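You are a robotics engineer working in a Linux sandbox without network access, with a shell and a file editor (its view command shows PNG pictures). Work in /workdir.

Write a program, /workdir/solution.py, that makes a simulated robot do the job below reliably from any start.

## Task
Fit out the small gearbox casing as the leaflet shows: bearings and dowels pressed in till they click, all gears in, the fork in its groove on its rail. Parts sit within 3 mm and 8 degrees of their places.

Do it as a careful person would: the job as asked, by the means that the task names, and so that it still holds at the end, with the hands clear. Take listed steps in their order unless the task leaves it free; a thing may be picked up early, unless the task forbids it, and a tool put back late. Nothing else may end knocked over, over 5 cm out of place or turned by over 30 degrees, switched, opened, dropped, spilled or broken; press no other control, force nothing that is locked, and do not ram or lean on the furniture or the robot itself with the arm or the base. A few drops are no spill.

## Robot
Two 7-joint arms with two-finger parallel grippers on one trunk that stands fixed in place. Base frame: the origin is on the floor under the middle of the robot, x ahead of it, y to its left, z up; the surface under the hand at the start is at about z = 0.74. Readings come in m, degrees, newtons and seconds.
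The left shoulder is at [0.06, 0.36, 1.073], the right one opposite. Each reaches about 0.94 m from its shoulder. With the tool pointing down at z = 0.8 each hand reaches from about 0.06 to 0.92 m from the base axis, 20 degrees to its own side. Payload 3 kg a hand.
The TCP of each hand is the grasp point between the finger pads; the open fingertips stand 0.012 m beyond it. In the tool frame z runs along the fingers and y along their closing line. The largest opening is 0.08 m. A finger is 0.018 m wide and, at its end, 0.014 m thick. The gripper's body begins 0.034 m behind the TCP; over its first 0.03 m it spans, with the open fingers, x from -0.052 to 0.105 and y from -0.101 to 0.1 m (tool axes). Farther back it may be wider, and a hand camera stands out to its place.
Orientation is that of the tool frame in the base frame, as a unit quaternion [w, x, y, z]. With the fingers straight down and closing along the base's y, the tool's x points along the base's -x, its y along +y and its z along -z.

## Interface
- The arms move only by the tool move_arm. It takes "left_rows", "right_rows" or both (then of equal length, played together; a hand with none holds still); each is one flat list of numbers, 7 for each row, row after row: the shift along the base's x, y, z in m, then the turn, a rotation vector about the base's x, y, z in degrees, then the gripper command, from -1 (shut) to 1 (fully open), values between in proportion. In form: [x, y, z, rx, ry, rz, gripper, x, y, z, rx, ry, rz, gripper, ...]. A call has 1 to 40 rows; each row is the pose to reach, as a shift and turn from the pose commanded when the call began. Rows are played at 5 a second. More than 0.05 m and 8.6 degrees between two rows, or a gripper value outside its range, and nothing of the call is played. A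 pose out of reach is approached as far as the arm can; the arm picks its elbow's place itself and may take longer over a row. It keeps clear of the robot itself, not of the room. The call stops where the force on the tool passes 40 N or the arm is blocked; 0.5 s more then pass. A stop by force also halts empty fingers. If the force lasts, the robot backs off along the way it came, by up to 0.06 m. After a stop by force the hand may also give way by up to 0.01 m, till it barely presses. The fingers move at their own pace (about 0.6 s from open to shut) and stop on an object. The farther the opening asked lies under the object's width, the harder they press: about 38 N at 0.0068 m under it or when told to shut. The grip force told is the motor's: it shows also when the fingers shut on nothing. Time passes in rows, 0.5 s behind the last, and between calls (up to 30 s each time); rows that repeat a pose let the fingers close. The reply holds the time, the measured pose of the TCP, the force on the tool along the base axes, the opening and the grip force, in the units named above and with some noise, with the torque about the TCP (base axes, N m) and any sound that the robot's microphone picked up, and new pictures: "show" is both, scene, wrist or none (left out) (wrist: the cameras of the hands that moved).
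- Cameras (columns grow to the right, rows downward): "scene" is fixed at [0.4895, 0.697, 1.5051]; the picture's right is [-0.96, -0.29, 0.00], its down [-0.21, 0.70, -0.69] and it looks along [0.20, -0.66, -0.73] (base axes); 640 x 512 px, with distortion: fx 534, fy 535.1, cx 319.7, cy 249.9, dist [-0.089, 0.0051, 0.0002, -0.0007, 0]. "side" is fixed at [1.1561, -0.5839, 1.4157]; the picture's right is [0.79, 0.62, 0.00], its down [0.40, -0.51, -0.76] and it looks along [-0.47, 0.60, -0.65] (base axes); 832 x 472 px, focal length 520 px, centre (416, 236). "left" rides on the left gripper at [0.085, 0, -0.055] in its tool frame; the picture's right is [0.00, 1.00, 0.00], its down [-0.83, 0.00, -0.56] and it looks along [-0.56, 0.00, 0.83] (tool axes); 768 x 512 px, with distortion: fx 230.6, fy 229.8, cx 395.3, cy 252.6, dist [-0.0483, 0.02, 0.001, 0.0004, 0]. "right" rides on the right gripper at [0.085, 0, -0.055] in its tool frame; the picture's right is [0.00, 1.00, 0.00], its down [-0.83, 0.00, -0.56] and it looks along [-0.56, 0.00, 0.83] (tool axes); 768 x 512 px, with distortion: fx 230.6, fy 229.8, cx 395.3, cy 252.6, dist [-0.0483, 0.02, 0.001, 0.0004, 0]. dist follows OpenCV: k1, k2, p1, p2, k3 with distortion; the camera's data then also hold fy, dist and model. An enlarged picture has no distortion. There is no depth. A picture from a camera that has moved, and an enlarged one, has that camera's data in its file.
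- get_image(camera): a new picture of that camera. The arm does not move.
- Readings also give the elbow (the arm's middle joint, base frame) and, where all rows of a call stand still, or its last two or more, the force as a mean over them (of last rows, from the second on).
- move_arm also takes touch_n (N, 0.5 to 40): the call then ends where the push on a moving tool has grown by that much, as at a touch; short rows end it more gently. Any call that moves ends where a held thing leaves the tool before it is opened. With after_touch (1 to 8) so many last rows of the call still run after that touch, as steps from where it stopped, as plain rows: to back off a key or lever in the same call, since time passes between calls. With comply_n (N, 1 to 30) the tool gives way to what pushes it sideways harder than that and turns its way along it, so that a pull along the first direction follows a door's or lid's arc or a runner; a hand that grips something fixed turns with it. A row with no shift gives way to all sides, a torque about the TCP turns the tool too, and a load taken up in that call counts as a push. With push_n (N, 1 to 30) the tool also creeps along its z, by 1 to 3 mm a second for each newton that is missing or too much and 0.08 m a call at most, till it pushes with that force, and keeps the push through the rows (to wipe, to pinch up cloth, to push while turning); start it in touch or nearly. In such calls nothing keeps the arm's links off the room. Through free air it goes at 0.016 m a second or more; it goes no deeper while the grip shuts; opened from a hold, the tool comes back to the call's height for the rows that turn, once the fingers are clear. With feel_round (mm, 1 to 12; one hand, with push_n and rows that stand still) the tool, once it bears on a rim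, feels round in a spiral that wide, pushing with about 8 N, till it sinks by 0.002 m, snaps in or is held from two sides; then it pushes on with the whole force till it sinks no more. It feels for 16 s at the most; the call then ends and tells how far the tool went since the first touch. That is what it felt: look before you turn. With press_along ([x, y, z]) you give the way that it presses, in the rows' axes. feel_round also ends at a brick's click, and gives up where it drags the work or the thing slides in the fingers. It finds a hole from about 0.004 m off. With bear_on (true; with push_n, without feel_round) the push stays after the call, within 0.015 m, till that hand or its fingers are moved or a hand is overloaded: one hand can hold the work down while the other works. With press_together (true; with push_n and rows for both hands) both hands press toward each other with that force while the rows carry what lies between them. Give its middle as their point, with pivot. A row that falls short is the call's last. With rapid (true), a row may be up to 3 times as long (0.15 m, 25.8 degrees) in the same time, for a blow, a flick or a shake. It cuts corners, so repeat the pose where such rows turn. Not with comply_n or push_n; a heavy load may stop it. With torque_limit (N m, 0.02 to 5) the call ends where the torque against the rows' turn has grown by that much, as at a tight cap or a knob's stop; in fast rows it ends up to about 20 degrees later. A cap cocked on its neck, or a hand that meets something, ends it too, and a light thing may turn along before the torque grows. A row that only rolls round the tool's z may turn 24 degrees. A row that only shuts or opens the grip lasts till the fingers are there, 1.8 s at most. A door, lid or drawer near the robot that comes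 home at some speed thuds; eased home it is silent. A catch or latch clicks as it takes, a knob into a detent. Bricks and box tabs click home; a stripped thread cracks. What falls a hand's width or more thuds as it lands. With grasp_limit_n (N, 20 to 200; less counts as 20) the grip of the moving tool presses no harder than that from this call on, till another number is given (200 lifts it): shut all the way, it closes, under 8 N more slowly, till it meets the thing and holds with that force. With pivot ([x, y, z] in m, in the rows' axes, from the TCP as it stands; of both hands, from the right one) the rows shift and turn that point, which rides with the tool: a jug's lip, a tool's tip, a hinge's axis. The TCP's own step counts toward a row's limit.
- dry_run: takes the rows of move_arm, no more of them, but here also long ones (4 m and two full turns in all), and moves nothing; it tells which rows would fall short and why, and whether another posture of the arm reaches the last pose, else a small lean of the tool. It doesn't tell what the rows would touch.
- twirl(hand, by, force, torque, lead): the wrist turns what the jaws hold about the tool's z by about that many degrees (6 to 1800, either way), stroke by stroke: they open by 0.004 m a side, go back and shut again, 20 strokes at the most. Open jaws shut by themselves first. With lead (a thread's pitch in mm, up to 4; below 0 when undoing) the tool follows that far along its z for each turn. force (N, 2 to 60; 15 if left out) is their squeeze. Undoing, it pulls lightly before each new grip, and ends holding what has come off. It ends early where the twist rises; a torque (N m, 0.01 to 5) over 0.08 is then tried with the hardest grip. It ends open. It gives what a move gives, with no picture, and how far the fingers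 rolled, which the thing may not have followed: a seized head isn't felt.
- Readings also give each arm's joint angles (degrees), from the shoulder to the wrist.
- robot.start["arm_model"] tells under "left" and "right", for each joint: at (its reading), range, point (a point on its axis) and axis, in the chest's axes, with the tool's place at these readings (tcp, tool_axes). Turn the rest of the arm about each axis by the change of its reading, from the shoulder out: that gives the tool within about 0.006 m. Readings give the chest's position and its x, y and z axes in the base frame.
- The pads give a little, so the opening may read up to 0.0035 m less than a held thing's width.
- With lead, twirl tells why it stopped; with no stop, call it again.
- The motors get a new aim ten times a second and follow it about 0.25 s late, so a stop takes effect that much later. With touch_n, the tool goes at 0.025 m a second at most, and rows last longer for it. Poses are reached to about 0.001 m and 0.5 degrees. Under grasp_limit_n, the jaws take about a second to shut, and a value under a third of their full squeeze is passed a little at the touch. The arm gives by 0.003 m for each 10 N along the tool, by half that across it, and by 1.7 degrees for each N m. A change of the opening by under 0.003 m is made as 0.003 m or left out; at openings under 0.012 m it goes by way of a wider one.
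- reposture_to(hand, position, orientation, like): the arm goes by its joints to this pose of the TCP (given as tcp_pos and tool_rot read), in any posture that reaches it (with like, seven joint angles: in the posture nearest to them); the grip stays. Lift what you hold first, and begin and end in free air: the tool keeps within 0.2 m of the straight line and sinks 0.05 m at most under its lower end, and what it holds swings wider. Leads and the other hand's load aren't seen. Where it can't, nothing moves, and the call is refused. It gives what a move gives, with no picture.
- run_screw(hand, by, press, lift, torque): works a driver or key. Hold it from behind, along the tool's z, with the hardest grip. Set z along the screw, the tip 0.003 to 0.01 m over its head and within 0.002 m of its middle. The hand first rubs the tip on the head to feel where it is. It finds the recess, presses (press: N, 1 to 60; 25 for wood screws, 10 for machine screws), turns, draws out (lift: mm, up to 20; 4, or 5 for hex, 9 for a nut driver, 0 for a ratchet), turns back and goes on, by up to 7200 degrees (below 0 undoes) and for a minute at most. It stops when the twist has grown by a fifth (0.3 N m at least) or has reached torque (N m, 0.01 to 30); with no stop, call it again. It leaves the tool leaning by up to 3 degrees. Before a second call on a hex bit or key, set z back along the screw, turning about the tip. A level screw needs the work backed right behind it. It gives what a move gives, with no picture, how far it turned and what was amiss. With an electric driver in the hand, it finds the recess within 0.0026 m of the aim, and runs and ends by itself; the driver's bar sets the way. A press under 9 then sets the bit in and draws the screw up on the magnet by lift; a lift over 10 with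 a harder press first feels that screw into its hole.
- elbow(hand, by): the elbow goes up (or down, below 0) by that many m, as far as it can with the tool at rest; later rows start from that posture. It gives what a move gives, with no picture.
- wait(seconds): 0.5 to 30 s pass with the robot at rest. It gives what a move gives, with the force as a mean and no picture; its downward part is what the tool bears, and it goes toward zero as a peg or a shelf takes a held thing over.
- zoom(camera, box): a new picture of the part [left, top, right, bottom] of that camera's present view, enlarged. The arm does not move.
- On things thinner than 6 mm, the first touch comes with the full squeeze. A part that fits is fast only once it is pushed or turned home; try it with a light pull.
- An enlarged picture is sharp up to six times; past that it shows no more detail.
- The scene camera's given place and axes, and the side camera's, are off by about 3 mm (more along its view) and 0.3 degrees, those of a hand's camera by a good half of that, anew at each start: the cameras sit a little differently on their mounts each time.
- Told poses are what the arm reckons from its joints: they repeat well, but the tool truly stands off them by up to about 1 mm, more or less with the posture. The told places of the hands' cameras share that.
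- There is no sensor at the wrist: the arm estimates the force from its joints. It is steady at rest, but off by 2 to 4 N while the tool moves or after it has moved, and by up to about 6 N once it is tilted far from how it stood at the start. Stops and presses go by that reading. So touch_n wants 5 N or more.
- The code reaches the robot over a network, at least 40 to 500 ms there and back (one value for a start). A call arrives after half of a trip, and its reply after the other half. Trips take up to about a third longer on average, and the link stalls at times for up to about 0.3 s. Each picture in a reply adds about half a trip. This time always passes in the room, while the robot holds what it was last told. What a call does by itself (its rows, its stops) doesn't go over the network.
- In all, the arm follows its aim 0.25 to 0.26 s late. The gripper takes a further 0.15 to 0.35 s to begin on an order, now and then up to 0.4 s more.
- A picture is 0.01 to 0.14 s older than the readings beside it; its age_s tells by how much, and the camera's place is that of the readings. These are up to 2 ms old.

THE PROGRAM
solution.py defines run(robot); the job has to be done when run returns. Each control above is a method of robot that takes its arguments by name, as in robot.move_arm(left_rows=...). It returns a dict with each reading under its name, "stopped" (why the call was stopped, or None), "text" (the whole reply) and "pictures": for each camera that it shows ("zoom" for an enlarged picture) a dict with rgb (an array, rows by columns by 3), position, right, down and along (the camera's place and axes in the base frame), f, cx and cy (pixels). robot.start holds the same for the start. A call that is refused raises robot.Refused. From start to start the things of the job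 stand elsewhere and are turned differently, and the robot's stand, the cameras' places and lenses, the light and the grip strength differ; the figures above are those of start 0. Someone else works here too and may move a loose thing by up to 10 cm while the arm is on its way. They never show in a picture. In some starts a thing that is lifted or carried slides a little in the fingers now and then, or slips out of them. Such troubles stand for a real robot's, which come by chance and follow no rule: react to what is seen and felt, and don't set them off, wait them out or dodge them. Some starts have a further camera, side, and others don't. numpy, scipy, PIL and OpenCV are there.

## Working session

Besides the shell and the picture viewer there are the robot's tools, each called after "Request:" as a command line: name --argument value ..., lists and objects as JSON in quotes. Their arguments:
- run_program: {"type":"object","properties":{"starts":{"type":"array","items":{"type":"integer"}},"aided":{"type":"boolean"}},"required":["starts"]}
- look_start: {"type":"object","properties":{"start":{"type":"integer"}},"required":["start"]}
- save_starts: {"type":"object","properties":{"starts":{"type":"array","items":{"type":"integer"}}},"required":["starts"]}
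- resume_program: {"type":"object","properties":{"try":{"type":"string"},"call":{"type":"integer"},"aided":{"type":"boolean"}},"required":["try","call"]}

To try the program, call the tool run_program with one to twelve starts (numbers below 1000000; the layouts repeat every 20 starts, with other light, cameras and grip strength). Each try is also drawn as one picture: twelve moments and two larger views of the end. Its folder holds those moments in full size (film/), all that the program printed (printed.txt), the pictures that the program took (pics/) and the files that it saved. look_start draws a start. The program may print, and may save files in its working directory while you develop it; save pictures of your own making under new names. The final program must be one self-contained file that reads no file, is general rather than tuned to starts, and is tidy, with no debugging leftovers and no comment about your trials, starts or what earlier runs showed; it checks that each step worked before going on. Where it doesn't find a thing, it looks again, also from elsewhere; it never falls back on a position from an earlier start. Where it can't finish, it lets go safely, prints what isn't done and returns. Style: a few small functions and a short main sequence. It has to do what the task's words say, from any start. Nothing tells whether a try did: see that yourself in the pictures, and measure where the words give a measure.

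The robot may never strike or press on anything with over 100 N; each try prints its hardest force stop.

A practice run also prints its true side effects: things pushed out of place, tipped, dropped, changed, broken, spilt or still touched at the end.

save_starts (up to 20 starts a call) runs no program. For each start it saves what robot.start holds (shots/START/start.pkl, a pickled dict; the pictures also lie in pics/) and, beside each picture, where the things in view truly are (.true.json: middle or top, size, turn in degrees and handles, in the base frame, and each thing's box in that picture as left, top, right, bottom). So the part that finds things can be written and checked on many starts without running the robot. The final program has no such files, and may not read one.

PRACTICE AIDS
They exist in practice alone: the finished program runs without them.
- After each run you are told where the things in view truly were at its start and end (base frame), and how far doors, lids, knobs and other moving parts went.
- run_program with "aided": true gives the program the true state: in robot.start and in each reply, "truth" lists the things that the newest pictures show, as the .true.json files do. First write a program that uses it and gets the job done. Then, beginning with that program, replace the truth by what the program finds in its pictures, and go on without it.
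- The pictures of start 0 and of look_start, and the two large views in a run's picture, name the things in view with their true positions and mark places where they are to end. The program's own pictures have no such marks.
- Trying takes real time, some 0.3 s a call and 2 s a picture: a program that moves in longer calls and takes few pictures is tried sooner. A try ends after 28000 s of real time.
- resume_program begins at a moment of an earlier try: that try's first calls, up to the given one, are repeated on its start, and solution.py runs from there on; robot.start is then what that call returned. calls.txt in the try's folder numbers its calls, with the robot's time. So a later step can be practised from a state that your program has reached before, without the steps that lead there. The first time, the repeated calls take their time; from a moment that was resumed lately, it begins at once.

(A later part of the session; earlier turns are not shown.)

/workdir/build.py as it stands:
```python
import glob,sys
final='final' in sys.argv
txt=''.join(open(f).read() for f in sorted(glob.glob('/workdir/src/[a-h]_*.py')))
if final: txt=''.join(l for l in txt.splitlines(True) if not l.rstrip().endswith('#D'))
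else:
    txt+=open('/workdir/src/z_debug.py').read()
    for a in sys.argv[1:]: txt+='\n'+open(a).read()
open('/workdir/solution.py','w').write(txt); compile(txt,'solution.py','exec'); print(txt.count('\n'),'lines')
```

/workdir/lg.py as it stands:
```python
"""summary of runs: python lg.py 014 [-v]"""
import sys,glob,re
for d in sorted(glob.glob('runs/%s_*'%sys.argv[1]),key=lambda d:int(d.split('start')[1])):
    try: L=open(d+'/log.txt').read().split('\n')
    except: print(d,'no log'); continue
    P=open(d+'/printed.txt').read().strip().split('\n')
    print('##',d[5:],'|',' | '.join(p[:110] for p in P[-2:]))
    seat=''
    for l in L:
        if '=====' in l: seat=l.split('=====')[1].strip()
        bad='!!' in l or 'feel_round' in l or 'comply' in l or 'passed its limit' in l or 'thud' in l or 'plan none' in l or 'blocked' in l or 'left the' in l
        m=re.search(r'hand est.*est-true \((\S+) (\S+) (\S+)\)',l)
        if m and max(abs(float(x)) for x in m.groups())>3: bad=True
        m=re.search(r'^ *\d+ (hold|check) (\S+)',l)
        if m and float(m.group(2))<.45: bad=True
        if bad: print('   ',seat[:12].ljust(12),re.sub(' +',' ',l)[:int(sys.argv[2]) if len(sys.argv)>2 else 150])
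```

View /workdir/runs/039_start1001/film.png

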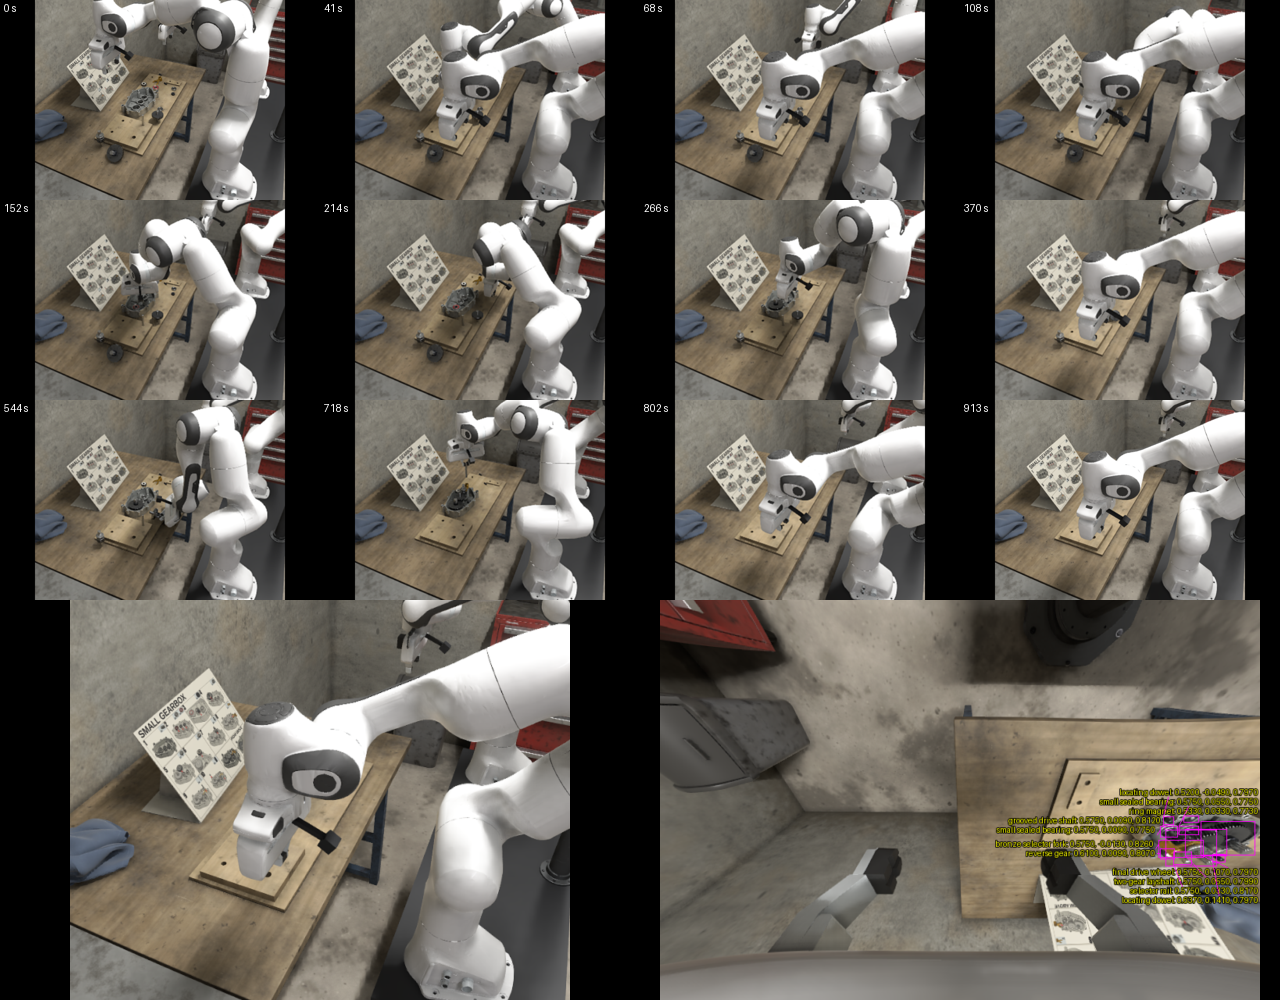

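```bash
cd /workdir && cp solution.py solution_final_v12.py && ls runs/039_start1001 && ls runs/039_start1001/pics | wc -l && head -c 1500 runs/039_start1001/calls.txt
```

```text
calls.txt
film
film.png
pics
printed.txt
solution.py
282
1 0.1 s get_image
2 0.3 s get_image
3 0.4 s zoom
4 0.6 s zoom
5 3.1 s move_arm
6 5.4 s move_arm
7 5.5 s zoom
8 9.7 s move_arm
9 10.7 s move_arm
10 10.8 s zoom
11 12.7 s move_arm
12 12.8 s zoom
13 17.7 s move_arm
14 19.8 s move_arm
15 19.9 s zoom
16 28.6 s move_arm
17 28.6 s zoom
18 34.7 s move_arm
19 34.8 s zoom
20 41.2 s move_arm
21 41.3 s zoom
22 49.0 s move_arm
23 51.2 s move_arm
24 51.3 s zoom
25 55.2 s move_arm
26 56.2 s move_arm
27 56.3 s zoom
28 61.6 s move_arm
29 65.9 s move_arm
30 68.3 s move_arm
31 68.3 s zoom
32 72.1 s move_arm
33 73.1 s move_arm
34 73.2 s zoom
35 77.1 s move_arm
36 77.2 s zoom
37 83.6 s move_arm
38 86.0 s move_arm
39 86.1 s zoom
40 89.6 s move_arm
41 89.6 s zoom
42 91.6 s move_arm
43 93.3 s move_arm
44 95.2 s move_arm
45 99.7 s move_arm
46 101.0 s move_arm
47 101.1 s zoom
48 101.3 s zoom
49 102.4 s move_arm
50 104.5 s move_arm
51 104.6 s zoom
52 104.8 s zoom
53 105.9 s move_arm
54 107.7 s move_arm
55 109.1 s move_arm
56 110.4 s move_arm
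57 110.5 s zoom
58 112.2 s move_arm
59 113.8 s move_arm
60 115.5 s move_arm
61 118.1 s move_arm
62 119.1 s move_arm
63 120.3 s move_arm
64 124.6 s move_arm
65 125.4 s move_arm
66 128.8 s move_arm
67 128.9 s zoom
68 131.7 s move_arm
69 132.7 s move_arm
70 132.8 s zoom
71 134.7 s move_arm
72 136.4 s move_arm
73 137.8 s move_arm
74 140.3 s move_arm
75 140.4 s zoom
76 140.6 s zoom
77 141.7 s move_arm
78 143.9 s move_arm
79 143.9 s zoom
80 144.1 s zoom
81 145.2 s move_arm
82 146.8 s move_arm
83 148.4 s move_arm
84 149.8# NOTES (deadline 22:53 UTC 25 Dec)
```

```bash
cd /workdir && python build.py
```

```text
2070 lines
```

Request:
run_program --starts '[1001,244,246,247,248,249,250,251,252,253,254,255]' --aided true

```text
start 1001: the program ran to its end; ended at 570 s after 355 calls; force stops 0; side effects: none; picture: runs/040_start1001/film.png
truly, at the start (base frame, m): ring magnet middle [0.442, -0.107, 0.757], turned 155.0 degrees; final drive wheel middle [0.518, 0.425, 0.772], turned 104.0 degrees; two-gear layshaft middle [0.433, 0.143, 0.789], turned -58.0 degrees; reverse gear middle [0.645, -0.129, 0.758], turned 71.0 degrees; grooved drive shaft middle [0.613, 0.389, 0.79], turned -135.0 degrees; bronze selector fork middle [0.576, -0.194, 0.763], turned -115.0 degrees; selector rail middle [0.48, 0.215, 0.797], turned -90.0 degrees; red-sealed bearing middle [0.56, -0.12, 0.758], turned -90.0 degrees; small sealed bearing middle [0.457, 0.053, 0.757], turned 140.0 degrees; small sealed bearing middle [0.455, -0.156, 0.757], turned 74.0 degrees; locating dowel middle [0.524, -0.188, 0.757], turned 60.0 degrees; locating dowel middle [0.601, -0.29, 0.745], turned 61.0 degrees; casing parts board middle [0.54, 0.05, 0.756], turned -90.0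 degrees; small gearbox casing middle [0.573, 0.051, 0.785], turned -90.0 degrees
truly, at the end (base frame, m): ring magnet middle [0.532, 0.033, 0.773], turned 155.0 degrees; final drive wheel middle [0.575, 0.107, 0.797], turned 102.0 degrees; two-gear layshaft middle [0.575, 0.055, 0.799], turned -58.0 degrees; reverse gear middle [0.61, 0.009, 0.807], turned 176.0 degrees; grooved drive shaft middle [0.575, 0.009, 0.812], turned -135.0 degrees; bronze selector fork middle [0.575, -0.013, 0.826], turned -90.0 degrees; selector rail middle [0.575, -0.033, 0.817], turned -135.0 degrees; red-sealed bearing middle [0.575, 0.107, 0.774], turned 30.0 degrees; small sealed bearing middle [0.575, 0.009, 0.775], turned 124.0 degrees; small sealed bearing middle [0.575, 0.055, 0.775], turned 60.0 degrees; locating dowel middle [0.519, -0.049, 0.797], turned -33.0 degrees; locating dowel middle [0.638, 0.141, 0.797], turned 135.0 degrees
All parts are fitted.
fitted 12 clock 569.4 cpu 71 calls 350

start 244: the program ran to its end; ended at 647 s after 333 calls; force stops 0; side effects: none; picture: runs/040_start244/film.png
truly, at the start (base frame, m): ring magnet middle [0.46, 0.073, 0.757], turned -150.0 degrees; final drive wheel middle [0.486, 0.339, 0.789], turned -133.0 degrees; two-gear layshaft middle [0.59, 0.195, 0.791], turned -90.0 degrees; reverse gear middle [0.625, -0.15, 0.758], turned -90.0 degrees; grooved drive shaft middle [0.585, 0.537, 0.757], turned 5.0 degrees; bronze selector fork middle [0.56, -0.353, 0.751], turned 16.0 degrees; selector rail middle [0.48, 0.185, 0.797], turned -90.0 degrees; red-sealed bearing middle [0.445, -0.005, 0.758], turned -101.0 degrees; small sealed bearing middle [0.441, -0.117, 0.757], turned 107.0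 degrees; small sealed bearing middle [0.496, -0.134, 0.757], turned 14.0 degrees; locating dowel middle [0.498, -0.402, 0.745], turned -72.0 degrees; locating dowel middle [0.582, -0.271, 0.757], turned 12.0 degrees; casing parts board middle [0.54, 0.02, 0.756], turned -90.0 degrees; gearbox leaflet middle [0.832, -0.094, 0.873], turned -96.0 degrees; small gearbox casing middle [0.573, 0.021, 0.785], turned -90.0 degrees
truly, at the end (base frame, m): ring magnet middle [0.533, 0.004, 0.773], turned -120.0 degrees; final drive wheel middle [0.576, 0.077, 0.797], turned -127.0 degrees; two-gear layshaft middle [0.575, 0.025, 0.799], turned -90.0 degrees; reverse gear middle [0.61, -0.021, 0.807], turned -49.0 degrees; grooved drive shaft middle [0.575, -0.021, 0.812], turned 0.0 degrees; bronze selector fork middle [0.575, -0.043, 0.826], turned -90.0 degrees; selector rail middle [0.575, -0.063, 0.817], turned -136.0 degrees; red-sealed bearing middle [0.575, 0.077, 0.774], turned 153.0 degrees; small sealed bearing middle [0.575, 0.025, 0.775], turned 46.0 degrees; small sealed bearing middle [0.575, -0.021, 0.775], turned 58.0 degrees; locating dowel middle [0.52, -0.079, 0.797], turned -161.0 degrees; locating dowel middle [0.638, 0.111, 0.797], turned 127.0 degrees
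reverse gear: the reverse gear is no longer where it was seen
All parts are fitted.
fitted 12 clock 645.5 cpu 94 calls 328

start 246: the program ran to its end; ended at 635 s after 383 calls; force stops 0; side effects: none; picture: runs/040_start246/film.png
truly, at the start (base frame, m): ring magnet middle [0.495, -0.071, 0.757], turned -115.0 degrees; final drive wheel middle [0.501, 0.414, 0.772], turned 34.0 degrees; two-gear layshaft middle [0.481, 0.042, 0.789], turned -170.0 degrees; reverse gear middle [0.668, -0.107, 0.758], turned -147.0 degrees; grooved drive shaft middle [0.628, 0.404, 0.79], turned 91.0 degrees; bronze selector fork middle [0.582, -0.287, 0.751], turned 11.0 degrees; selector rail middle [0.53, 0.215, 0.797], turned -90.0 degrees; red-sealed bearing middle [0.61, -0.12, 0.758], turned -90.0 degrees; small sealed bearing middle [0.5, -0.14, 0.757], turned -90.0 degrees; small sealed bearing middle [0.555, -0.14, 0.757], turned -90.0 degrees; locating dowel middle [0.697, -0.337, 0.745], turned -13.0 degrees; locating dowel middle [0.649, -0.219, 0.757], turned -68.0 degrees; casing parts board middle [0.59, 0.05, 0.756], turned -90.0 degrees; small gearbox casing middle [0.623, 0.051, 0.785], turned -90.0 degrees; gearbox leaflet middle [0.909, 0.07, 0.873], turned -89.0 degrees
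truly, at the end (base frame, m): ring magnet middle [0.582, 0.033, 0.773], turned -85.0 degrees; final drive wheel middle [0.625, 0.107, 0.797], turned 34.0 degrees; two-gear layshaft middle [0.625, 0.055, 0.799], turned -171.0 degrees; reverse gear middle [0.659, 0.01, 0.807], turned -43.0 degrees; grooved drive shaft middle [0.625, 0.009, 0.812], turned 91.0 degrees; bronze selector fork middle [0.625, -0.013, 0.826], turned -91.0 degrees; selector rail middle [0.625, -0.033, 0.817], turned -135.0 degrees; red-sealed bearing middle [0.625, 0.107, 0.774], turned -46.0 degrees; small sealed bearing middle [0.625, 0.055, 0.775], turned -151.0 degrees; small sealed bearing middle [0.625, 0.009, 0.775], turned -135.0 degrees; locating dowel middle [0.687, 0.141, 0.797], turned 56.0 degrees; locating dowel middle [0.569, -0.049, 0.797], turned 92.0 degrees
All parts are fitted.
fitted 12 clock 634.1 cpu 80 calls 377

start 247: the program ran to its end; ended at 602 s after 385 calls; force stops 0; side effects: none; picture: runs/040_start247/film.png
truly, at the start (base frame, m): ring magnet middle [0.56, -0.198, 0.757], turned 141.0 degrees; final drive wheel middle [0.585, 0.155, 0.789], turned -90.0 degrees; two-gear layshaft middle [0.69, 0.075, 0.791], turned -90.0 degrees; reverse gear middle [0.733, -0.287, 0.758], turned 78.0 degrees; grooved drive shaft middle [0.64, 0.233, 0.79], turned 141.0 degrees; bronze selector fork middle [0.682, -0.379, 0.763], turned 35.0 degrees; selector rail middle [0.58, 0.065, 0.797], turned -90.0 degrees; red-sealed bearing middle [0.549, -0.099, 0.758], turned 76.0 degrees; small sealed bearing middle [0.55, -0.29, 0.757], turned -90.0 degrees; small sealed bearing middle [0.661, -0.277, 0.757], turned -35.0 degrees;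 locating dowel middle [0.63, -0.346, 0.757], turned -177.0 degrees; locating dowel middle [0.638, -0.447, 0.745], turned -118.0 degrees; casing parts board middle [0.64, -0.1, 0.756], turned -90.0 degrees; small gearbox casing middle [0.673, -0.099, 0.785], turned -90.0 degrees
truly, at the end (base frame, m): ring magnet middle [0.633, -0.116, 0.773], turned 141.0 degrees; final drive wheel middle [0.676, -0.042, 0.797], turned -89.0 degrees; two-gear layshaft middle [0.676, -0.094, 0.799], turned -90.0 degrees; reverse gear middle [0.709, -0.14, 0.807], turned -177.0 degrees; grooved drive shaft middle [0.676, -0.14, 0.812], turned 141.0 degrees; bronze selector fork middle [0.676, -0.162, 0.826], turned -90.0 degrees; selector rail middle [0.676, -0.182, 0.817], turned -135.0 degrees; red-sealed bearing middle [0.676, -0.042, 0.774], turned 151.0 degrees; small sealed bearing middle [0.676, -0.094, 0.775], turned -31.0 degrees; small sealed bearing middle [0.676, -0.14, 0.775], turned -28.0 degrees; locating dowel middle [0.62, -0.198, 0.797], turned -115.0 degrees; locating dowel middle [0.738, -0.008, 0.797], turned 21.0 degrees
far dowel: the far dowel did not click
far dowel: the far dowel did not click
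far dowel: the far dowel did not click
All parts are fitted.
fitted 12 clock 601.7 cpu 81 calls 380

start 248: the program ran to its end; ended at 844 s after 429 calls; force stops 0; side effects: none; picture: runs/040_start248/film.png
truly, at the start (base frame, m): ring magnet middle [0.488, -0.177, 0.757], turned 125.0 degrees; final drive wheel middle [0.476, 0.266, 0.787], turned -91.0 degrees; two-gear layshaft middle [0.698, 0.179, 0.791], turned 179.0 degrees; reverse gear middle [0.675, -0.17, 0.758], turned -90.0 degrees; grooved drive shaft middle [0.65, 0.265, 0.804], turned -90.0 degrees; bronze selector fork middle [0.653, -0.348, 0.751], turned -3.0 degrees; selector rail middle [0.53, 0.165, 0.797], turned -90.0 degrees; red-sealed bearing middle [0.61, -0.17, 0.758], turned -90.0 degrees; small sealed bearing middle [0.495, 0.06, 0.757], turned -65.0 degrees; small sealed bearing middle [0.555, -0.19, 0.757], turned -90.0 degrees; locating dowel middle [0.558, -0.229, 0.757], turned -36.0 degrees; locating dowel middle [0.596, -0.285, 0.757], turned 151.0 degrees; casing parts board middle [0.59, 0.0, 0.756], turned -90.0 degrees; small gearbox casing middle [0.623, 0.001, 0.785], turned -90.0 degrees
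truly, at the end (base frame, m): ring magnet middle [0.582, -0.017, 0.773], turned -170.0 degrees; final drive wheel middle [0.625, 0.057, 0.797], turned -91.0 degrees; two-gear layshaft middle [0.625, 0.005, 0.799], turned -178.0 degrees; reverse gear middle [0.659, -0.041, 0.807], turned 45.0 degrees; grooved drive shaft middle [0.625, -0.041, 0.812], turned -90.0 degrees; bronze selector fork middle [0.626, -0.063, 0.826], turned -91.0 degrees; selector rail middle [0.625, -0.083, 0.817], turned -45.0 degrees; red-sealed bearing middle [0.625, 0.057, 0.774], turned -44.0 degrees; small sealed bearing middle [0.625, 0.005, 0.775], turned -126.0 degrees; small sealed bearing middle [0.625, -0.041, 0.775], turned -60.0 degrees; locating dowel middle [0.688, 0.091, 0.797], turned -47.0 degrees; locating dowel middle [0.57, -0.099, 0.797], turned 13.0 degrees
All parts are fitted.
fitted 12 clock 843.0 cpu 123 calls 423

start 249: the program ran to its end; ended at 1381 s after 1087 calls; force stops 0; side effects: none; picture: runs/040_start249/film.png
truly, at the start (base frame, m): ring magnet middle [0.415, 0.006, 0.757], turned 88.0 degrees; final drive wheel middle [0.377, 0.405, 0.788], turned -30.0 degrees; two-gear layshaft middle [0.385, 0.145, 0.789], turned 103.0 degrees; reverse gear middle [0.593, -0.108, 0.758], turned -96.0 degrees; grooved drive shaft middle [0.519, 0.448, 0.79], turned -155.0 degrees; bronze selector fork middle [0.548, -0.236, 0.754], turned -103.0 degrees; selector rail middle [0.43, 0.265, 0.797], turned -90.0 degrees; red-sealed bearing middle [0.51, -0.07, 0.758], turned -90.0 degrees; small sealed bearing middle [0.408, -0.098, 0.757], turned 77.0 degrees; small sealed bearing middle [0.455, -0.09, 0.757], turned -90.0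 degrees; locating dowel middle [0.599, -0.17, 0.757], turned 162.0 degrees; locating dowel middle [0.456, -0.199, 0.757], turned 73.0 degrees; casing parts board middle [0.49, 0.1, 0.756], turned -90.0 degrees; small gearbox casing middle [0.523, 0.101, 0.785], turned -90.0 degrees; gearbox leaflet middle [0.804, 0.03, 0.873], turned -89.0 degrees
truly, at the end (base frame, m): ring magnet middle [0.483, 0.083, 0.773], turned 88.0 degrees; final drive wheel middle [0.525, 0.157, 0.797], turned -29.0 degrees; two-gear layshaft middle [0.525, 0.105, 0.799], turned 103.0 degrees; reverse gear middle [0.56, 0.059, 0.807], turned 10.0 degrees; grooved drive shaft middle [0.525, 0.059, 0.812], turned -155.0 degrees; bronze selector fork middle [0.525, 0.037, 0.826], turned -90.0 degrees; selector rail middle [0.526, 0.017, 0.817], turned -75.0 degrees; red-sealed bearing middle [0.525, 0.157, 0.774], turned 129.0 degrees; small sealed bearing middle [0.525, 0.059, 0.775], turned 120.0 degrees; small sealed bearing middle [0.525, 0.105, 0.775], turned -150.0 degrees; locating dowel middle [0.584, -0.105, 0.757], turned 163.0 degrees; locating dowel middle [0.469, 0.001, 0.802], turned -95.0 degrees; casing parts board middle [0.49, 0.1, 0.756], turned -90.0 degrees
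middle bearing: the hand was stopped on its way
far dowel: no dowel was found
far dowel: no dowel was found
far dowel: no dowel was found
far dowel: no dowel was found
far dowel: no dowel was found
far dowel: no dowel was found
far dowel: no dowel was found
far dowel: no dowel was found
far dowel: no dowel was found
far dowel: no dowel was found
far dowel: no dowel was found
Not done: far dowel, near dowel
WRONG far dowel 224.4 180
WRONG near dowel 5.4 180
fitted 10 clock 1380.0 cpu 121 calls 1082

start 250: the program ran to its end; ended at 638 s after 350 calls; force stops 0; side effects: none; picture: runs/040_start250/film.png
truly, at the start (base frame, m): ring magnet middle [0.446, -0.134, 0.757], turned 95.0 degrees; final drive wheel middle [0.502, 0.249, 0.772], turned -45.0 degrees; two-gear layshaft middle [0.59, 0.075, 0.791], turned -90.0 degrees; reverse gear middle [0.451, -0.202, 0.758], turned -36.0 degrees; grooved drive shaft middle [0.6, 0.165, 0.804], turned -90.0 degrees; bronze selector fork middle [0.601, -0.459, 0.751], turned 78.0 degrees; selector rail middle [0.48, 0.065, 0.797], turned -90.0 degrees; red-sealed bearing middle [0.573, -0.291, 0.758], turned -163.0 degrees; small sealed bearing middle [0.45, -0.29, 0.757], turned -90.0 degrees; small sealed bearing middle [0.501, -0.264, 0.757], turned 101.0 degrees; locating dowel middle [0.455, -0.463, 0.745], turned -177.0 degrees; locating dowel middle [0.544, -0.396, 0.757], turned -10.0 degrees; casing parts board middle [0.54, -0.1, 0.756], turned -90.0 degrees; small gearbox casing middle [0.573, -0.099, 0.785], turned -90.0 degrees; gearbox leaflet middle [0.875, -0.228, 0.873], turned -105.0 degrees
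truly, at the end (base frame, m): ring magnet middle [0.533, -0.116, 0.773], turned 81.0 degrees; final drive wheel middle [0.575, -0.042, 0.797], turned -56.0 degrees; two-gear layshaft middle [0.575, -0.095, 0.799], turned -89.0 degrees; reverse gear middle [0.61, -0.141, 0.807], turned 69.0 degrees; grooved drive shaft middle [0.575, -0.141, 0.812], turned -90.0 degrees; bronze selector fork middle [0.575, -0.162, 0.826], turned -90.0 degrees; selector rail middle [0.576, -0.182, 0.817], turned -135.0 degrees; red-sealed bearing middle [0.575, -0.043, 0.774], turned -59.0 degrees; small sealed bearing middle [0.575, -0.141, 0.775], turned -120.0 degrees; small sealed bearing middle [0.575, -0.095, 0.775], turned 161.0 degrees; locating dowel middle [0.637, -0.008, 0.797], turned -158.0 degrees; locating dowel middle [0.52, -0.199, 0.797], turned -156.0 degrees
ring magnet: the ring magnet is no longer where it was seen
All parts are fitted.
fitted 12 clock 636.1 cpu 67 calls 344

start 251: the program ran to its end; ended at 711 s after 420 calls; force stops 0; side effects: none; picture: runs/040_start251/film.png
truly, at the start (base frame, m): ring magnet middle [0.542, 0.057, 0.757], turned 115.0 degrees; final drive wheel middle [0.519, 0.45, 0.773], turned -151.0 degrees; two-gear layshaft middle [0.69, 0.275, 0.791], turned -90.0 degrees; reverse gear middle [0.53, 0.172, 0.758], turned -26.0 degrees; grooved drive shaft middle [0.672, 0.446, 0.79], turned -12.0 degrees; bronze selector fork middle [0.68, -0.198, 0.763], turned -2.0 degrees; selector rail middle [0.58, 0.265, 0.797], turned -90.0 degrees; red-sealed bearing middle [0.665, -0.108, 0.758], turned 47.0 degrees; small sealed bearing middle [0.547, -0.071, 0.757], turned -150.0 degrees; small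 sealed bearing middle [0.734, -0.069, 0.757], turned 139.0 degrees; locating dowel middle [0.577, -0.133, 0.757], turned 37.0 degrees; locating dowel middle [0.723, -0.248, 0.745], turned -5.0 degrees; casing parts board middle [0.64, 0.1, 0.756], turned -90.0 degrees; small gearbox casing middle [0.673, 0.101, 0.785], turned -90.0 degrees
truly, at the end (base frame, m): ring magnet middle [0.633, 0.084, 0.773], turned 114.0 degrees; final drive wheel middle [0.675, 0.157, 0.797], turned 167.0 degrees; two-gear layshaft middle [0.675, 0.105, 0.799], turned -90.0 degrees; reverse gear middle [0.71, 0.059, 0.807], turned -101.0 degrees; grooved drive shaft middle [0.676, 0.059, 0.812], turned -12.0 degrees; bronze selector fork middle [0.676, 0.037, 0.826], turned -90.0 degrees; selector rail middle [0.676, 0.017, 0.817], turned -135.0 degrees; red-sealed bearing middle [0.675, 0.157, 0.774], turned 90.0 degrees; small sealed bearing middle [0.675, 0.105, 0.775], turned -98.0 degrees; small sealed bearing middle [0.675, 0.059, 0.775], turned 90.0 degrees; locating dowel middle [0.738, 0.191, 0.797], turned -55.0 degrees; locating dowel middle [0.619, 0.001, 0.797], turned 53.0 degrees
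red bearing: the hand was stopped on its way
third bearing: the hand was stopped on its way
All parts are fitted.
fitted 12 clock 710.3 cpu 100 calls 414

start 252: the program ran to its end; ended at 570 s after 365 calls; force stops 0; side effects: none; picture: runs/040_start252/film.png
truly, at the start (base frame, m): ring magnet middle [0.511, 0.148, 0.757], turned 43.0 degrees; final drive wheel middle [0.565, 0.42, 0.789], turned 93.0 degrees; two-gear layshaft middle [0.64, 0.275, 0.791], turned -90.0 degrees; reverse gear middle [0.694, -0.079, 0.758], turned -157.0 degrees; grooved drive shaft middle [0.471, 0.35, 0.802], turned 81.0 degrees; bronze selector fork middle [0.68, -0.155, 0.765], turned -90.0 degrees; selector rail middle [0.53, 0.265, 0.797], turned -90.0 degrees; red-sealed bearing middle [0.628, -0.08, 0.758], turned 15.0 degrees; small sealed bearing middle [0.5, -0.09, 0.757], turned -90.0 degrees; small sealed bearing middle [0.555, -0.09, 0.757], turned -90.0 degrees; locating dowel middle [0.662, -0.284, 0.745], turned 177.0 degrees; locating dowel middle [0.632, -0.184, 0.757], turned -44.0 degrees; casing parts board middle [0.59, 0.1, 0.756], turned -90.0 degrees; small gearbox casing middle [0.623, 0.101, 0.785], turned -90.0 degrees; gearbox leaflet middle [0.895, 0.015, 0.873], turned -98.0 degrees
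truly, at the end (base frame, m): ring magnet middle [0.583, 0.082, 0.773], turned 43.0 degrees; final drive wheel middle [0.625, 0.157, 0.797], turned 65.0 degrees; two-gear layshaft middle [0.625, 0.105, 0.799], turned -90.0 degrees; reverse gear middle [0.66, 0.059, 0.807], turned -53.0 degrees; grooved drive shaft middle [0.625, 0.059, 0.812], turned 81.0 degrees; bronze selector fork middle [0.625, 0.037, 0.826], turned -89.0 degrees; selector rail middle [0.625, 0.017, 0.817], turned -45.0 degrees; red-sealed bearing middle [0.625, 0.157, 0.774], turned -60.0 degrees; small sealed bearing middle [0.625, 0.105, 0.775], turned -150.0 degrees; small sealed bearing middle [0.625, 0.059, 0.775], turned -135.0 degrees; locating dowel middle [0.687, 0.191, 0.797], turned -112.0 degrees; locating dowel middle [0.569, 0.001, 0.797], turned 100.0 degrees
All parts are fitted.
fitted 12 clock 570.0 cpu 76 calls 359

start 253: the program ran to its end; ended at 544 s after 331 calls; force stops 0; side effects: none; picture: runs/040_start253/film.png
truly, at the start (base frame, m): ring magnet middle [0.552, -0.054, 0.757], turned -93.0 degrees; final drive wheel middle [0.585, 0.255, 0.789], turned -90.0 degrees; two-gear layshaft middle [0.539, 0.061, 0.789], turned 59.0 degrees; reverse gear middle [0.548, -0.122, 0.758], turned 143.0 degrees; grooved drive shaft middle [0.59, 0.344, 0.79], turned 136.0 degrees; bronze selector fork middle [0.72, -0.337, 0.754], turned -14.0 degrees; selector rail middle [0.58, 0.165, 0.797], turned -90.0 degrees; red-sealed bearing middle [0.734, -0.191, 0.758], turned -12.0 degrees; small sealed bearing middle [0.55, -0.19, 0.757], turned -90.0 degrees; small sealed bearing middle [0.605, -0.19, 0.757], turned -90.0 degrees; locating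 dowel middle [0.549, -0.316, 0.757], turned -8.0 degrees; locating dowel middle [0.593, -0.348, 0.745], turned -27.0 degrees; casing parts board middle [0.64, 0.0, 0.756], turned -90.0 degrees; small gearbox casing middle [0.673, 0.001, 0.785], turned -90.0 degrees
truly, at the end (base frame, m): ring magnet middle [0.632, -0.017, 0.773], turned -64.0 degrees; final drive wheel middle [0.676, 0.057, 0.797], turned -90.0 degrees; two-gear layshaft middle [0.675, 0.005, 0.799], turned 59.0 degrees; reverse gear middle [0.71, -0.04, 0.807], turned -112.0 degrees; grooved drive shaft middle [0.675, -0.041, 0.812], turned 136.0 degrees; bronze selector fork middle [0.675, -0.063, 0.826], turned -90.0 degrees; selector rail middle [0.675, -0.083, 0.817], turned -45.0 degrees; red-sealed bearing middle [0.675, 0.057, 0.774], turned 63.0 degrees; small sealed bearing middle [0.675, 0.005, 0.775], turned -30.0 degrees; small sealed bearing middle [0.675, -0.041, 0.775], turned -46.0 degrees; locating dowel middle [0.738, 0.091, 0.797], turned 172.0 degrees; locating dowel middle [0.62, -0.099, 0.797], turned -161.0 degrees
All parts are fitted.
fitted 12 clock 543.2 cpu 71 calls 326

start 254: the program ran to its end; ended at 551 s after 355 calls; force stops 0; side effects: none; picture: runs/040_start254/film.png
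truly, at the start (base frame, m): ring magnet middle [0.502, -0.011, 0.757], turned 127.0 degrees; final drive wheel middle [0.558, 0.306, 0.775], turned 27.0 degrees; two-gear layshaft middle [0.64, 0.125, 0.791], turned -90.0 degrees; reverse gear middle [0.696, -0.21, 0.758], turned 115.0 degrees; grooved drive shaft middle [0.721, 0.462, 0.757], turned 120.0 degrees; bronze selector fork middle [0.548, -0.407, 0.751], turned 50.0 degrees; selector rail middle [0.53, 0.115, 0.797], turned -90.0 degrees; red-sealed bearing middle [0.61, -0.22, 0.758], turned -90.0 degrees; small sealed bearing middle [0.5, -0.24, 0.757], turned -90.0 degrees; small sealed bearing middle [0.554, -0.215, 0.757], turned 105.0 degrees; locating dowel middle [0.702, -0.431, 0.745], turned -74.0 degrees; locating dowel middle [0.625, -0.341, 0.757], turned 145.0 degrees; casing parts board middle [0.59, -0.05, 0.756], turned -90.0 degrees; small gearbox casing middle [0.623, -0.049, 0.785], turned -90.0 degrees
truly, at the end (base frame, m): ring magnet middle [0.582, -0.067, 0.773], turned 127.0 degrees; final drive wheel middle [0.625, 0.008, 0.797], turned 20.0 degrees; two-gear layshaft middle [0.625, -0.045, 0.799], turned -90.0 degrees; reverse gear middle [0.66, -0.09, 0.807], turned -150.0 degrees; grooved drive shaft middle [0.625, -0.091, 0.812], turned 132.0 degrees; bronze selector fork middle [0.625, -0.113, 0.826], turned -90.0 degrees; selector rail middle [0.625, -0.132, 0.817], turned -45.0 degrees; red-sealed bearing middle [0.625, 0.007, 0.774], turned -45.0 degrees; small sealed bearing middle [0.625, -0.045, 0.775], turned -31.0 degrees; small sealed bearing middle [0.625, -0.091, 0.775], turned 60.0 degrees; locating dowel middle [0.569, -0.149, 0.797], turned -167.0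 degrees; locating dowel middle [0.688, 0.041, 0.797], turned 18.0 degrees
reverse gear: the hand was stopped on its way
All parts are fitted.
fitted 12 clock 550.8 cpu 73 calls 350

start 255: the program ran to its end; ended at 731 s after 431 calls; force stops 0; side effects: none; picture: runs/040_start255/film.png
truly, at the start (base frame, m): ring magnet middle [0.531, -0.087, 0.757], turned -136.0 degrees; final drive wheel middle [0.529, 0.311, 0.772], turned -16.0 degrees; two-gear layshaft middle [0.69, 0.125, 0.791], turned -90.0 degrees; reverse gear middle [0.725, -0.22, 0.758], turned -90.0 degrees; grooved drive shaft middle [0.732, 0.491, 0.757], turned -34.0 degrees; bronze selector fork middle [0.711, -0.38, 0.758], turned 144.0 degrees; selector rail middle [0.58, 0.115, 0.797], turned -90.0 degrees; red-sealed bearing middle [0.66, -0.22, 0.758], turned -90.0 degrees; small sealed bearing middle [0.536, -0.172, 0.757], turned -54.0 degrees; small sealed bearing middle [0.533, 0.007, 0.757], turned 67.0 degrees; locating dowel middle [0.558, -0.281, 0.757], turned -130.0 degrees; locating dowel middle [0.591, -0.369, 0.757], turned 50.0 degrees; casing parts board middle [0.64, -0.05, 0.756], turned -90.0 degrees; small gearbox casing middle [0.673, -0.049, 0.785], turned -90.0 degrees
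truly, at the end (base frame, m): ring magnet middle [0.632, -0.067, 0.773], turned -146.0 degrees; final drive wheel middle [0.675, 0.007, 0.797], turned -26.0 degrees; two-gear layshaft middle [0.675, -0.044, 0.799], turned -93.0 degrees; reverse gear middle [0.709, -0.09, 0.807], turned -164.0 degrees; grooved drive shaft middle [0.675, -0.09, 0.812], turned -103.0 degrees; bronze selector fork middle [0.675, -0.112, 0.826], turned -89.0 degrees; selector rail middle [0.675, -0.132, 0.817], turned -135.0 degrees; red-sealed bearing middle [0.675, 0.008, 0.774], turned -45.0 degrees; small sealed bearing middle [0.675, -0.044, 0.775], turned -98.0 degrees; small sealed bearing middle [0.675, -0.09, 0.775], turned 22.0 degrees; locating dowel middle [0.619, -0.148, 0.797], turned 29.0 degrees; locating dowel middle [0.737, 0.042, 0.797], turned -176.0 degrees
ring magnet: the hand was stopped on its way
layshaft: the hand was stopped on its way
selector fork: the hand was stopped on its way
All parts are fitted.
fitted 12 clock 729.7 cpu 88 calls 425
```

```bash
cd /workdir && export OMP_NUM_THREADS=1 OPENBLAS_NUM_THREADS=1 && cat show.sh; grep -n "=====" runs/040_start249/log.txt | head -30
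```

```text
#!/bin/bash
grep -v " pic " runs/$1/log.txt | awk -v a=$2 -v b=$3 '$1>=a && $1<=b' | sed 's/  */ /g; s/the force on the tool changed by as much as was asked.*/touch/; s/; the commanded pose.*//; s/stopped in row/stop/; s/ g [0-9.]* q [^ ]*//; s/push_n,feel_round,press_along/FEEL/; s/the \(left\|right\) tool went since the first touch/went/' | cut -c1-${4:-200}
35:   95 ===== red bearing
66:  149 ===== middle bearing
78:  168 ===== middle bearing
115:  210 ===== third bearing
148:  251 ===== ring magnet
174:  278 ===== final drive wheel
201:  313 ===== layshaft
228:  343 ===== reverse gear
254:  384 ===== drive shaft
280:  419 ===== selector fork
307:  464 ===== selector rail
336:  507 ===== far dowel
348:  536 ===== far dowel
361:  566 ===== far dowel
389:  618 ===== far dowel
469:  703 ===== far dowel
537:  769 ===== far dowel
605:  836 ===== far dowel
673:  903 ===== far dowel
741:  970 ===== far dowel
809: 1037 ===== far dowel
877: 1104 ===== far dowel
945: 1172 ===== far dowel
1013: 1240 ===== far dowel
1081: 1308 ===== far dowel
```

```bash
cd /workdir && export OMP_NUM_THREADS=1 OPENBLAS_NUM_THREADS=1 && python lg.py 040 170
```

```text
## 040_start244 | All parts are fitted. | fitted 12 clock 645.5 cpu 94 calls 328
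    reverse gear  328 !! the reverse gear is no longer where it was seen
    drive shaft   398 hand est (571.0 -24.8 869.7) tilt 6.60 low 58.85 est-true (-3.04 -2.76 -7.3) true tilt 0.00
    drive shaft   402 hand est (575.8 -21.0 874.8) tilt 0.51 low 64.83 est-true (-2.21 -2.04 -7.2) true tilt 6.00
    drive shaft   407 hand est (575.5 -20.2 840.2) tilt 0.01 low 30.30 est-true (-2.54 -2.17 -7.8) true tilt 7.00
    drive shaft   434 mv l 5 push_n,feel_round,press_along at (573.8 -23.1 852.4) err (-1.60 -1.90 -19.0) 1.60 F (2.30 -2.20 4.20) w 13.70 g 29.90 q [14,53,10,82,50,88,44] the left tool w
## 040_start246 | All parts are fitted. | fitted 12 clock 634.1 cpu 80 calls 377
    far dowel     470 plan none
## 040_start247 | All parts are fitted. | fitted 12 clock 601.7 cpu 81 calls 380
    far dowel     480 !! the far dowel did not click
    far dowel     496 !! the far dowel did not click
    far dowel     511 !! the far dowel did not click
    near dowel    530 plan none
## 040_start248 | All parts are fitted. | fitted 12 clock 843.0 cpu 123 calls 423
    layshaft      336 plan none
    layshaft      377 plan none
    layshaft      420 plan none
## 040_start249 | WRONG near dowel 5.4 180 | fitted 10 clock 1380.0 cpu 121 calls 1082
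    middle beari  165 mv l 14 at (418.7 -78.1 830.3) err (-105.3 -183.6 -7.3) 54.43 F (0.00 -0.30 -0.70) w 0.00 g 26.50 q [36,26,14,124,-12,32,53] stopped in row 5 (left hand): the held t
    middle beari  165 !! again: the hand was stopped on its way
    middle beari  165 !! the hand was stopped on its way
    far dowel     511 plan none
    far dowel     703 !! no dowel was found
    far dowel     769 !! no dowel was found
    far dowel     836 !! no dowel was found
    far dowel     903 !! no dowel was found
    far dowel     970 !! no dowel was found
    far dowel     1037 !! no dowel was found
    far dowel     1104 !! no dowel was found
    far dowel     1172 !! no dowel was found
    far dowel     1240 !! no dowel was found
    far dowel     1308 !! no dowel was found
    far dowel     1376 !! no dowel was found
## 040_start250 | All parts are fitted. | fitted 12 clock 636.1 cpu 67 calls 344
    ring magnet   206 !! the ring magnet is no longer where it was seen
## 040_start251 | All parts are fitted. | fitted 12 clock 710.3 cpu 100 calls 414
    red bearing   116 mv l 18 at (664.7 -106.9 828.3) err (57.4 -312.3 -4.01) 36.44 F (0.10 -1.10 0.30) w 0.00 g 25.40 q [52,59,-22,66,21,59,59] stopped in row 4 (left hand): the held thi
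    red bearing   116 !! again: the hand was stopped on its way
    red bearing   116 !! the hand was stopped on its way
    third bearin  213 mv r 14 at (723.3 -45.5 845.2) err (47.9 -105.1 8.1) 36.14 F (1.70 -0.10 0.20) w 0.00 g 28.00 q [38,50,-18,78,16,54,8] stopped in row 6 (right hand): the held thing 
    third bearin  213 !! again: the hand was stopped on its way
    third bearin  213 !! the hand was stopped on its way
    far dowel     504 plan none
## 040_start252 | All parts are fitted. | fitted 12 clock 570.0 cpu 76 calls 359
## 040_start253 | All parts are fitted. | fitted 12 clock 543.2 cpu 71 calls 326
    far dowel     459 hand est (737.7 90.2 851.1) tilt 2.69 low 89.20 est-true (-0.30 1.22 3.09) true tilt 179.00
## 040_start254 | All parts are fitted. | fitted 12 clock 550.8 cpu 73 calls 350
    reverse gear  270 mv r 18 at (695.2 -205.0 852.8) err (31.4 -100.1 -23.0) 88.12 F (-2.10 -1.50 -0.20) w 0.00 g 25.00 q [13,34,1,103,-2,42,11] stopped in row 5 (right hand): the held t
    reverse gear  270 !! again: the hand was stopped on its way
    reverse gear  270 !! the hand was stopped on its way
## 040_start255 | All parts are fitted. | fitted 12 clock 729.7 cpu 88 calls 425
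    red bearing   117 mv r 4 at (674.4 6.0 808.9) err (0.20 -0.90 -20.4) 0.00 F (-0.90 -0.60 0.20) w 46.40 g 0.20 q [51,53,-26,84,28,50,-59] stopped in row 2 (right hand): the held thing 
    ring magnet   214 mv r 9 at (533.7 -87.5 827.4) err (-97.2 -20.5 -11.9) 0.00 F (-0.10 0.30 -0.20) w 0.00 g 29.90 q [71,31,-40,126,35,35,6] stopped in row 5 (right hand): the held thin
    ring magnet   214 !! again: the hand was stopped on its way
    ring magnet   214 !! the hand was stopped on its way
    layshaft      299 mv l 14 at (690.2 126.8 897.0) err (15.4 169.9 2.45) 0.00 F (2.70 -0.60 0.70) w 0.00 g 31.70 q [16,33,5,98,-3,49,23] stopped in row 4 (left hand): the held thing lef
    layshaft      299 !! again: the hand was stopped on its way
    layshaft      299 !! the hand was stopped on its way
    drive shaft   392 hand est (674.3 -90.9 874.7) tilt 0.97 low 64.70 est-true (2.25 4.06 -1.27) true tilt 3.00
    drive shaft   396 hand est (673.6 -92.1 837.7) tilt 3.12 low 27.60 est-true (0.64 0.89 -3.31) true tilt 4.00
    selector for  434 mv r 18 at (686.9 -251.7 878.3) err (4.65 -35.7 -3.57) 21.50 F (0.00 -0.70 -0.90) w 0.00 g 31.60 q [-14,33,23,105,4,48,-33] stopped in row 15 (right hand): the held 
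    selector for  434 !! again: the hand was stopped on its way
    selector for  434 !! the hand was stopped on its way
    selector for  450 plan none
    far dowel     553 plan none
## 040_start1001 | All parts are fitted. | fitted 12 clock 569.4 cpu 71 calls 350
    far dowel     406 plan none
    far dowel     435 plan none
```

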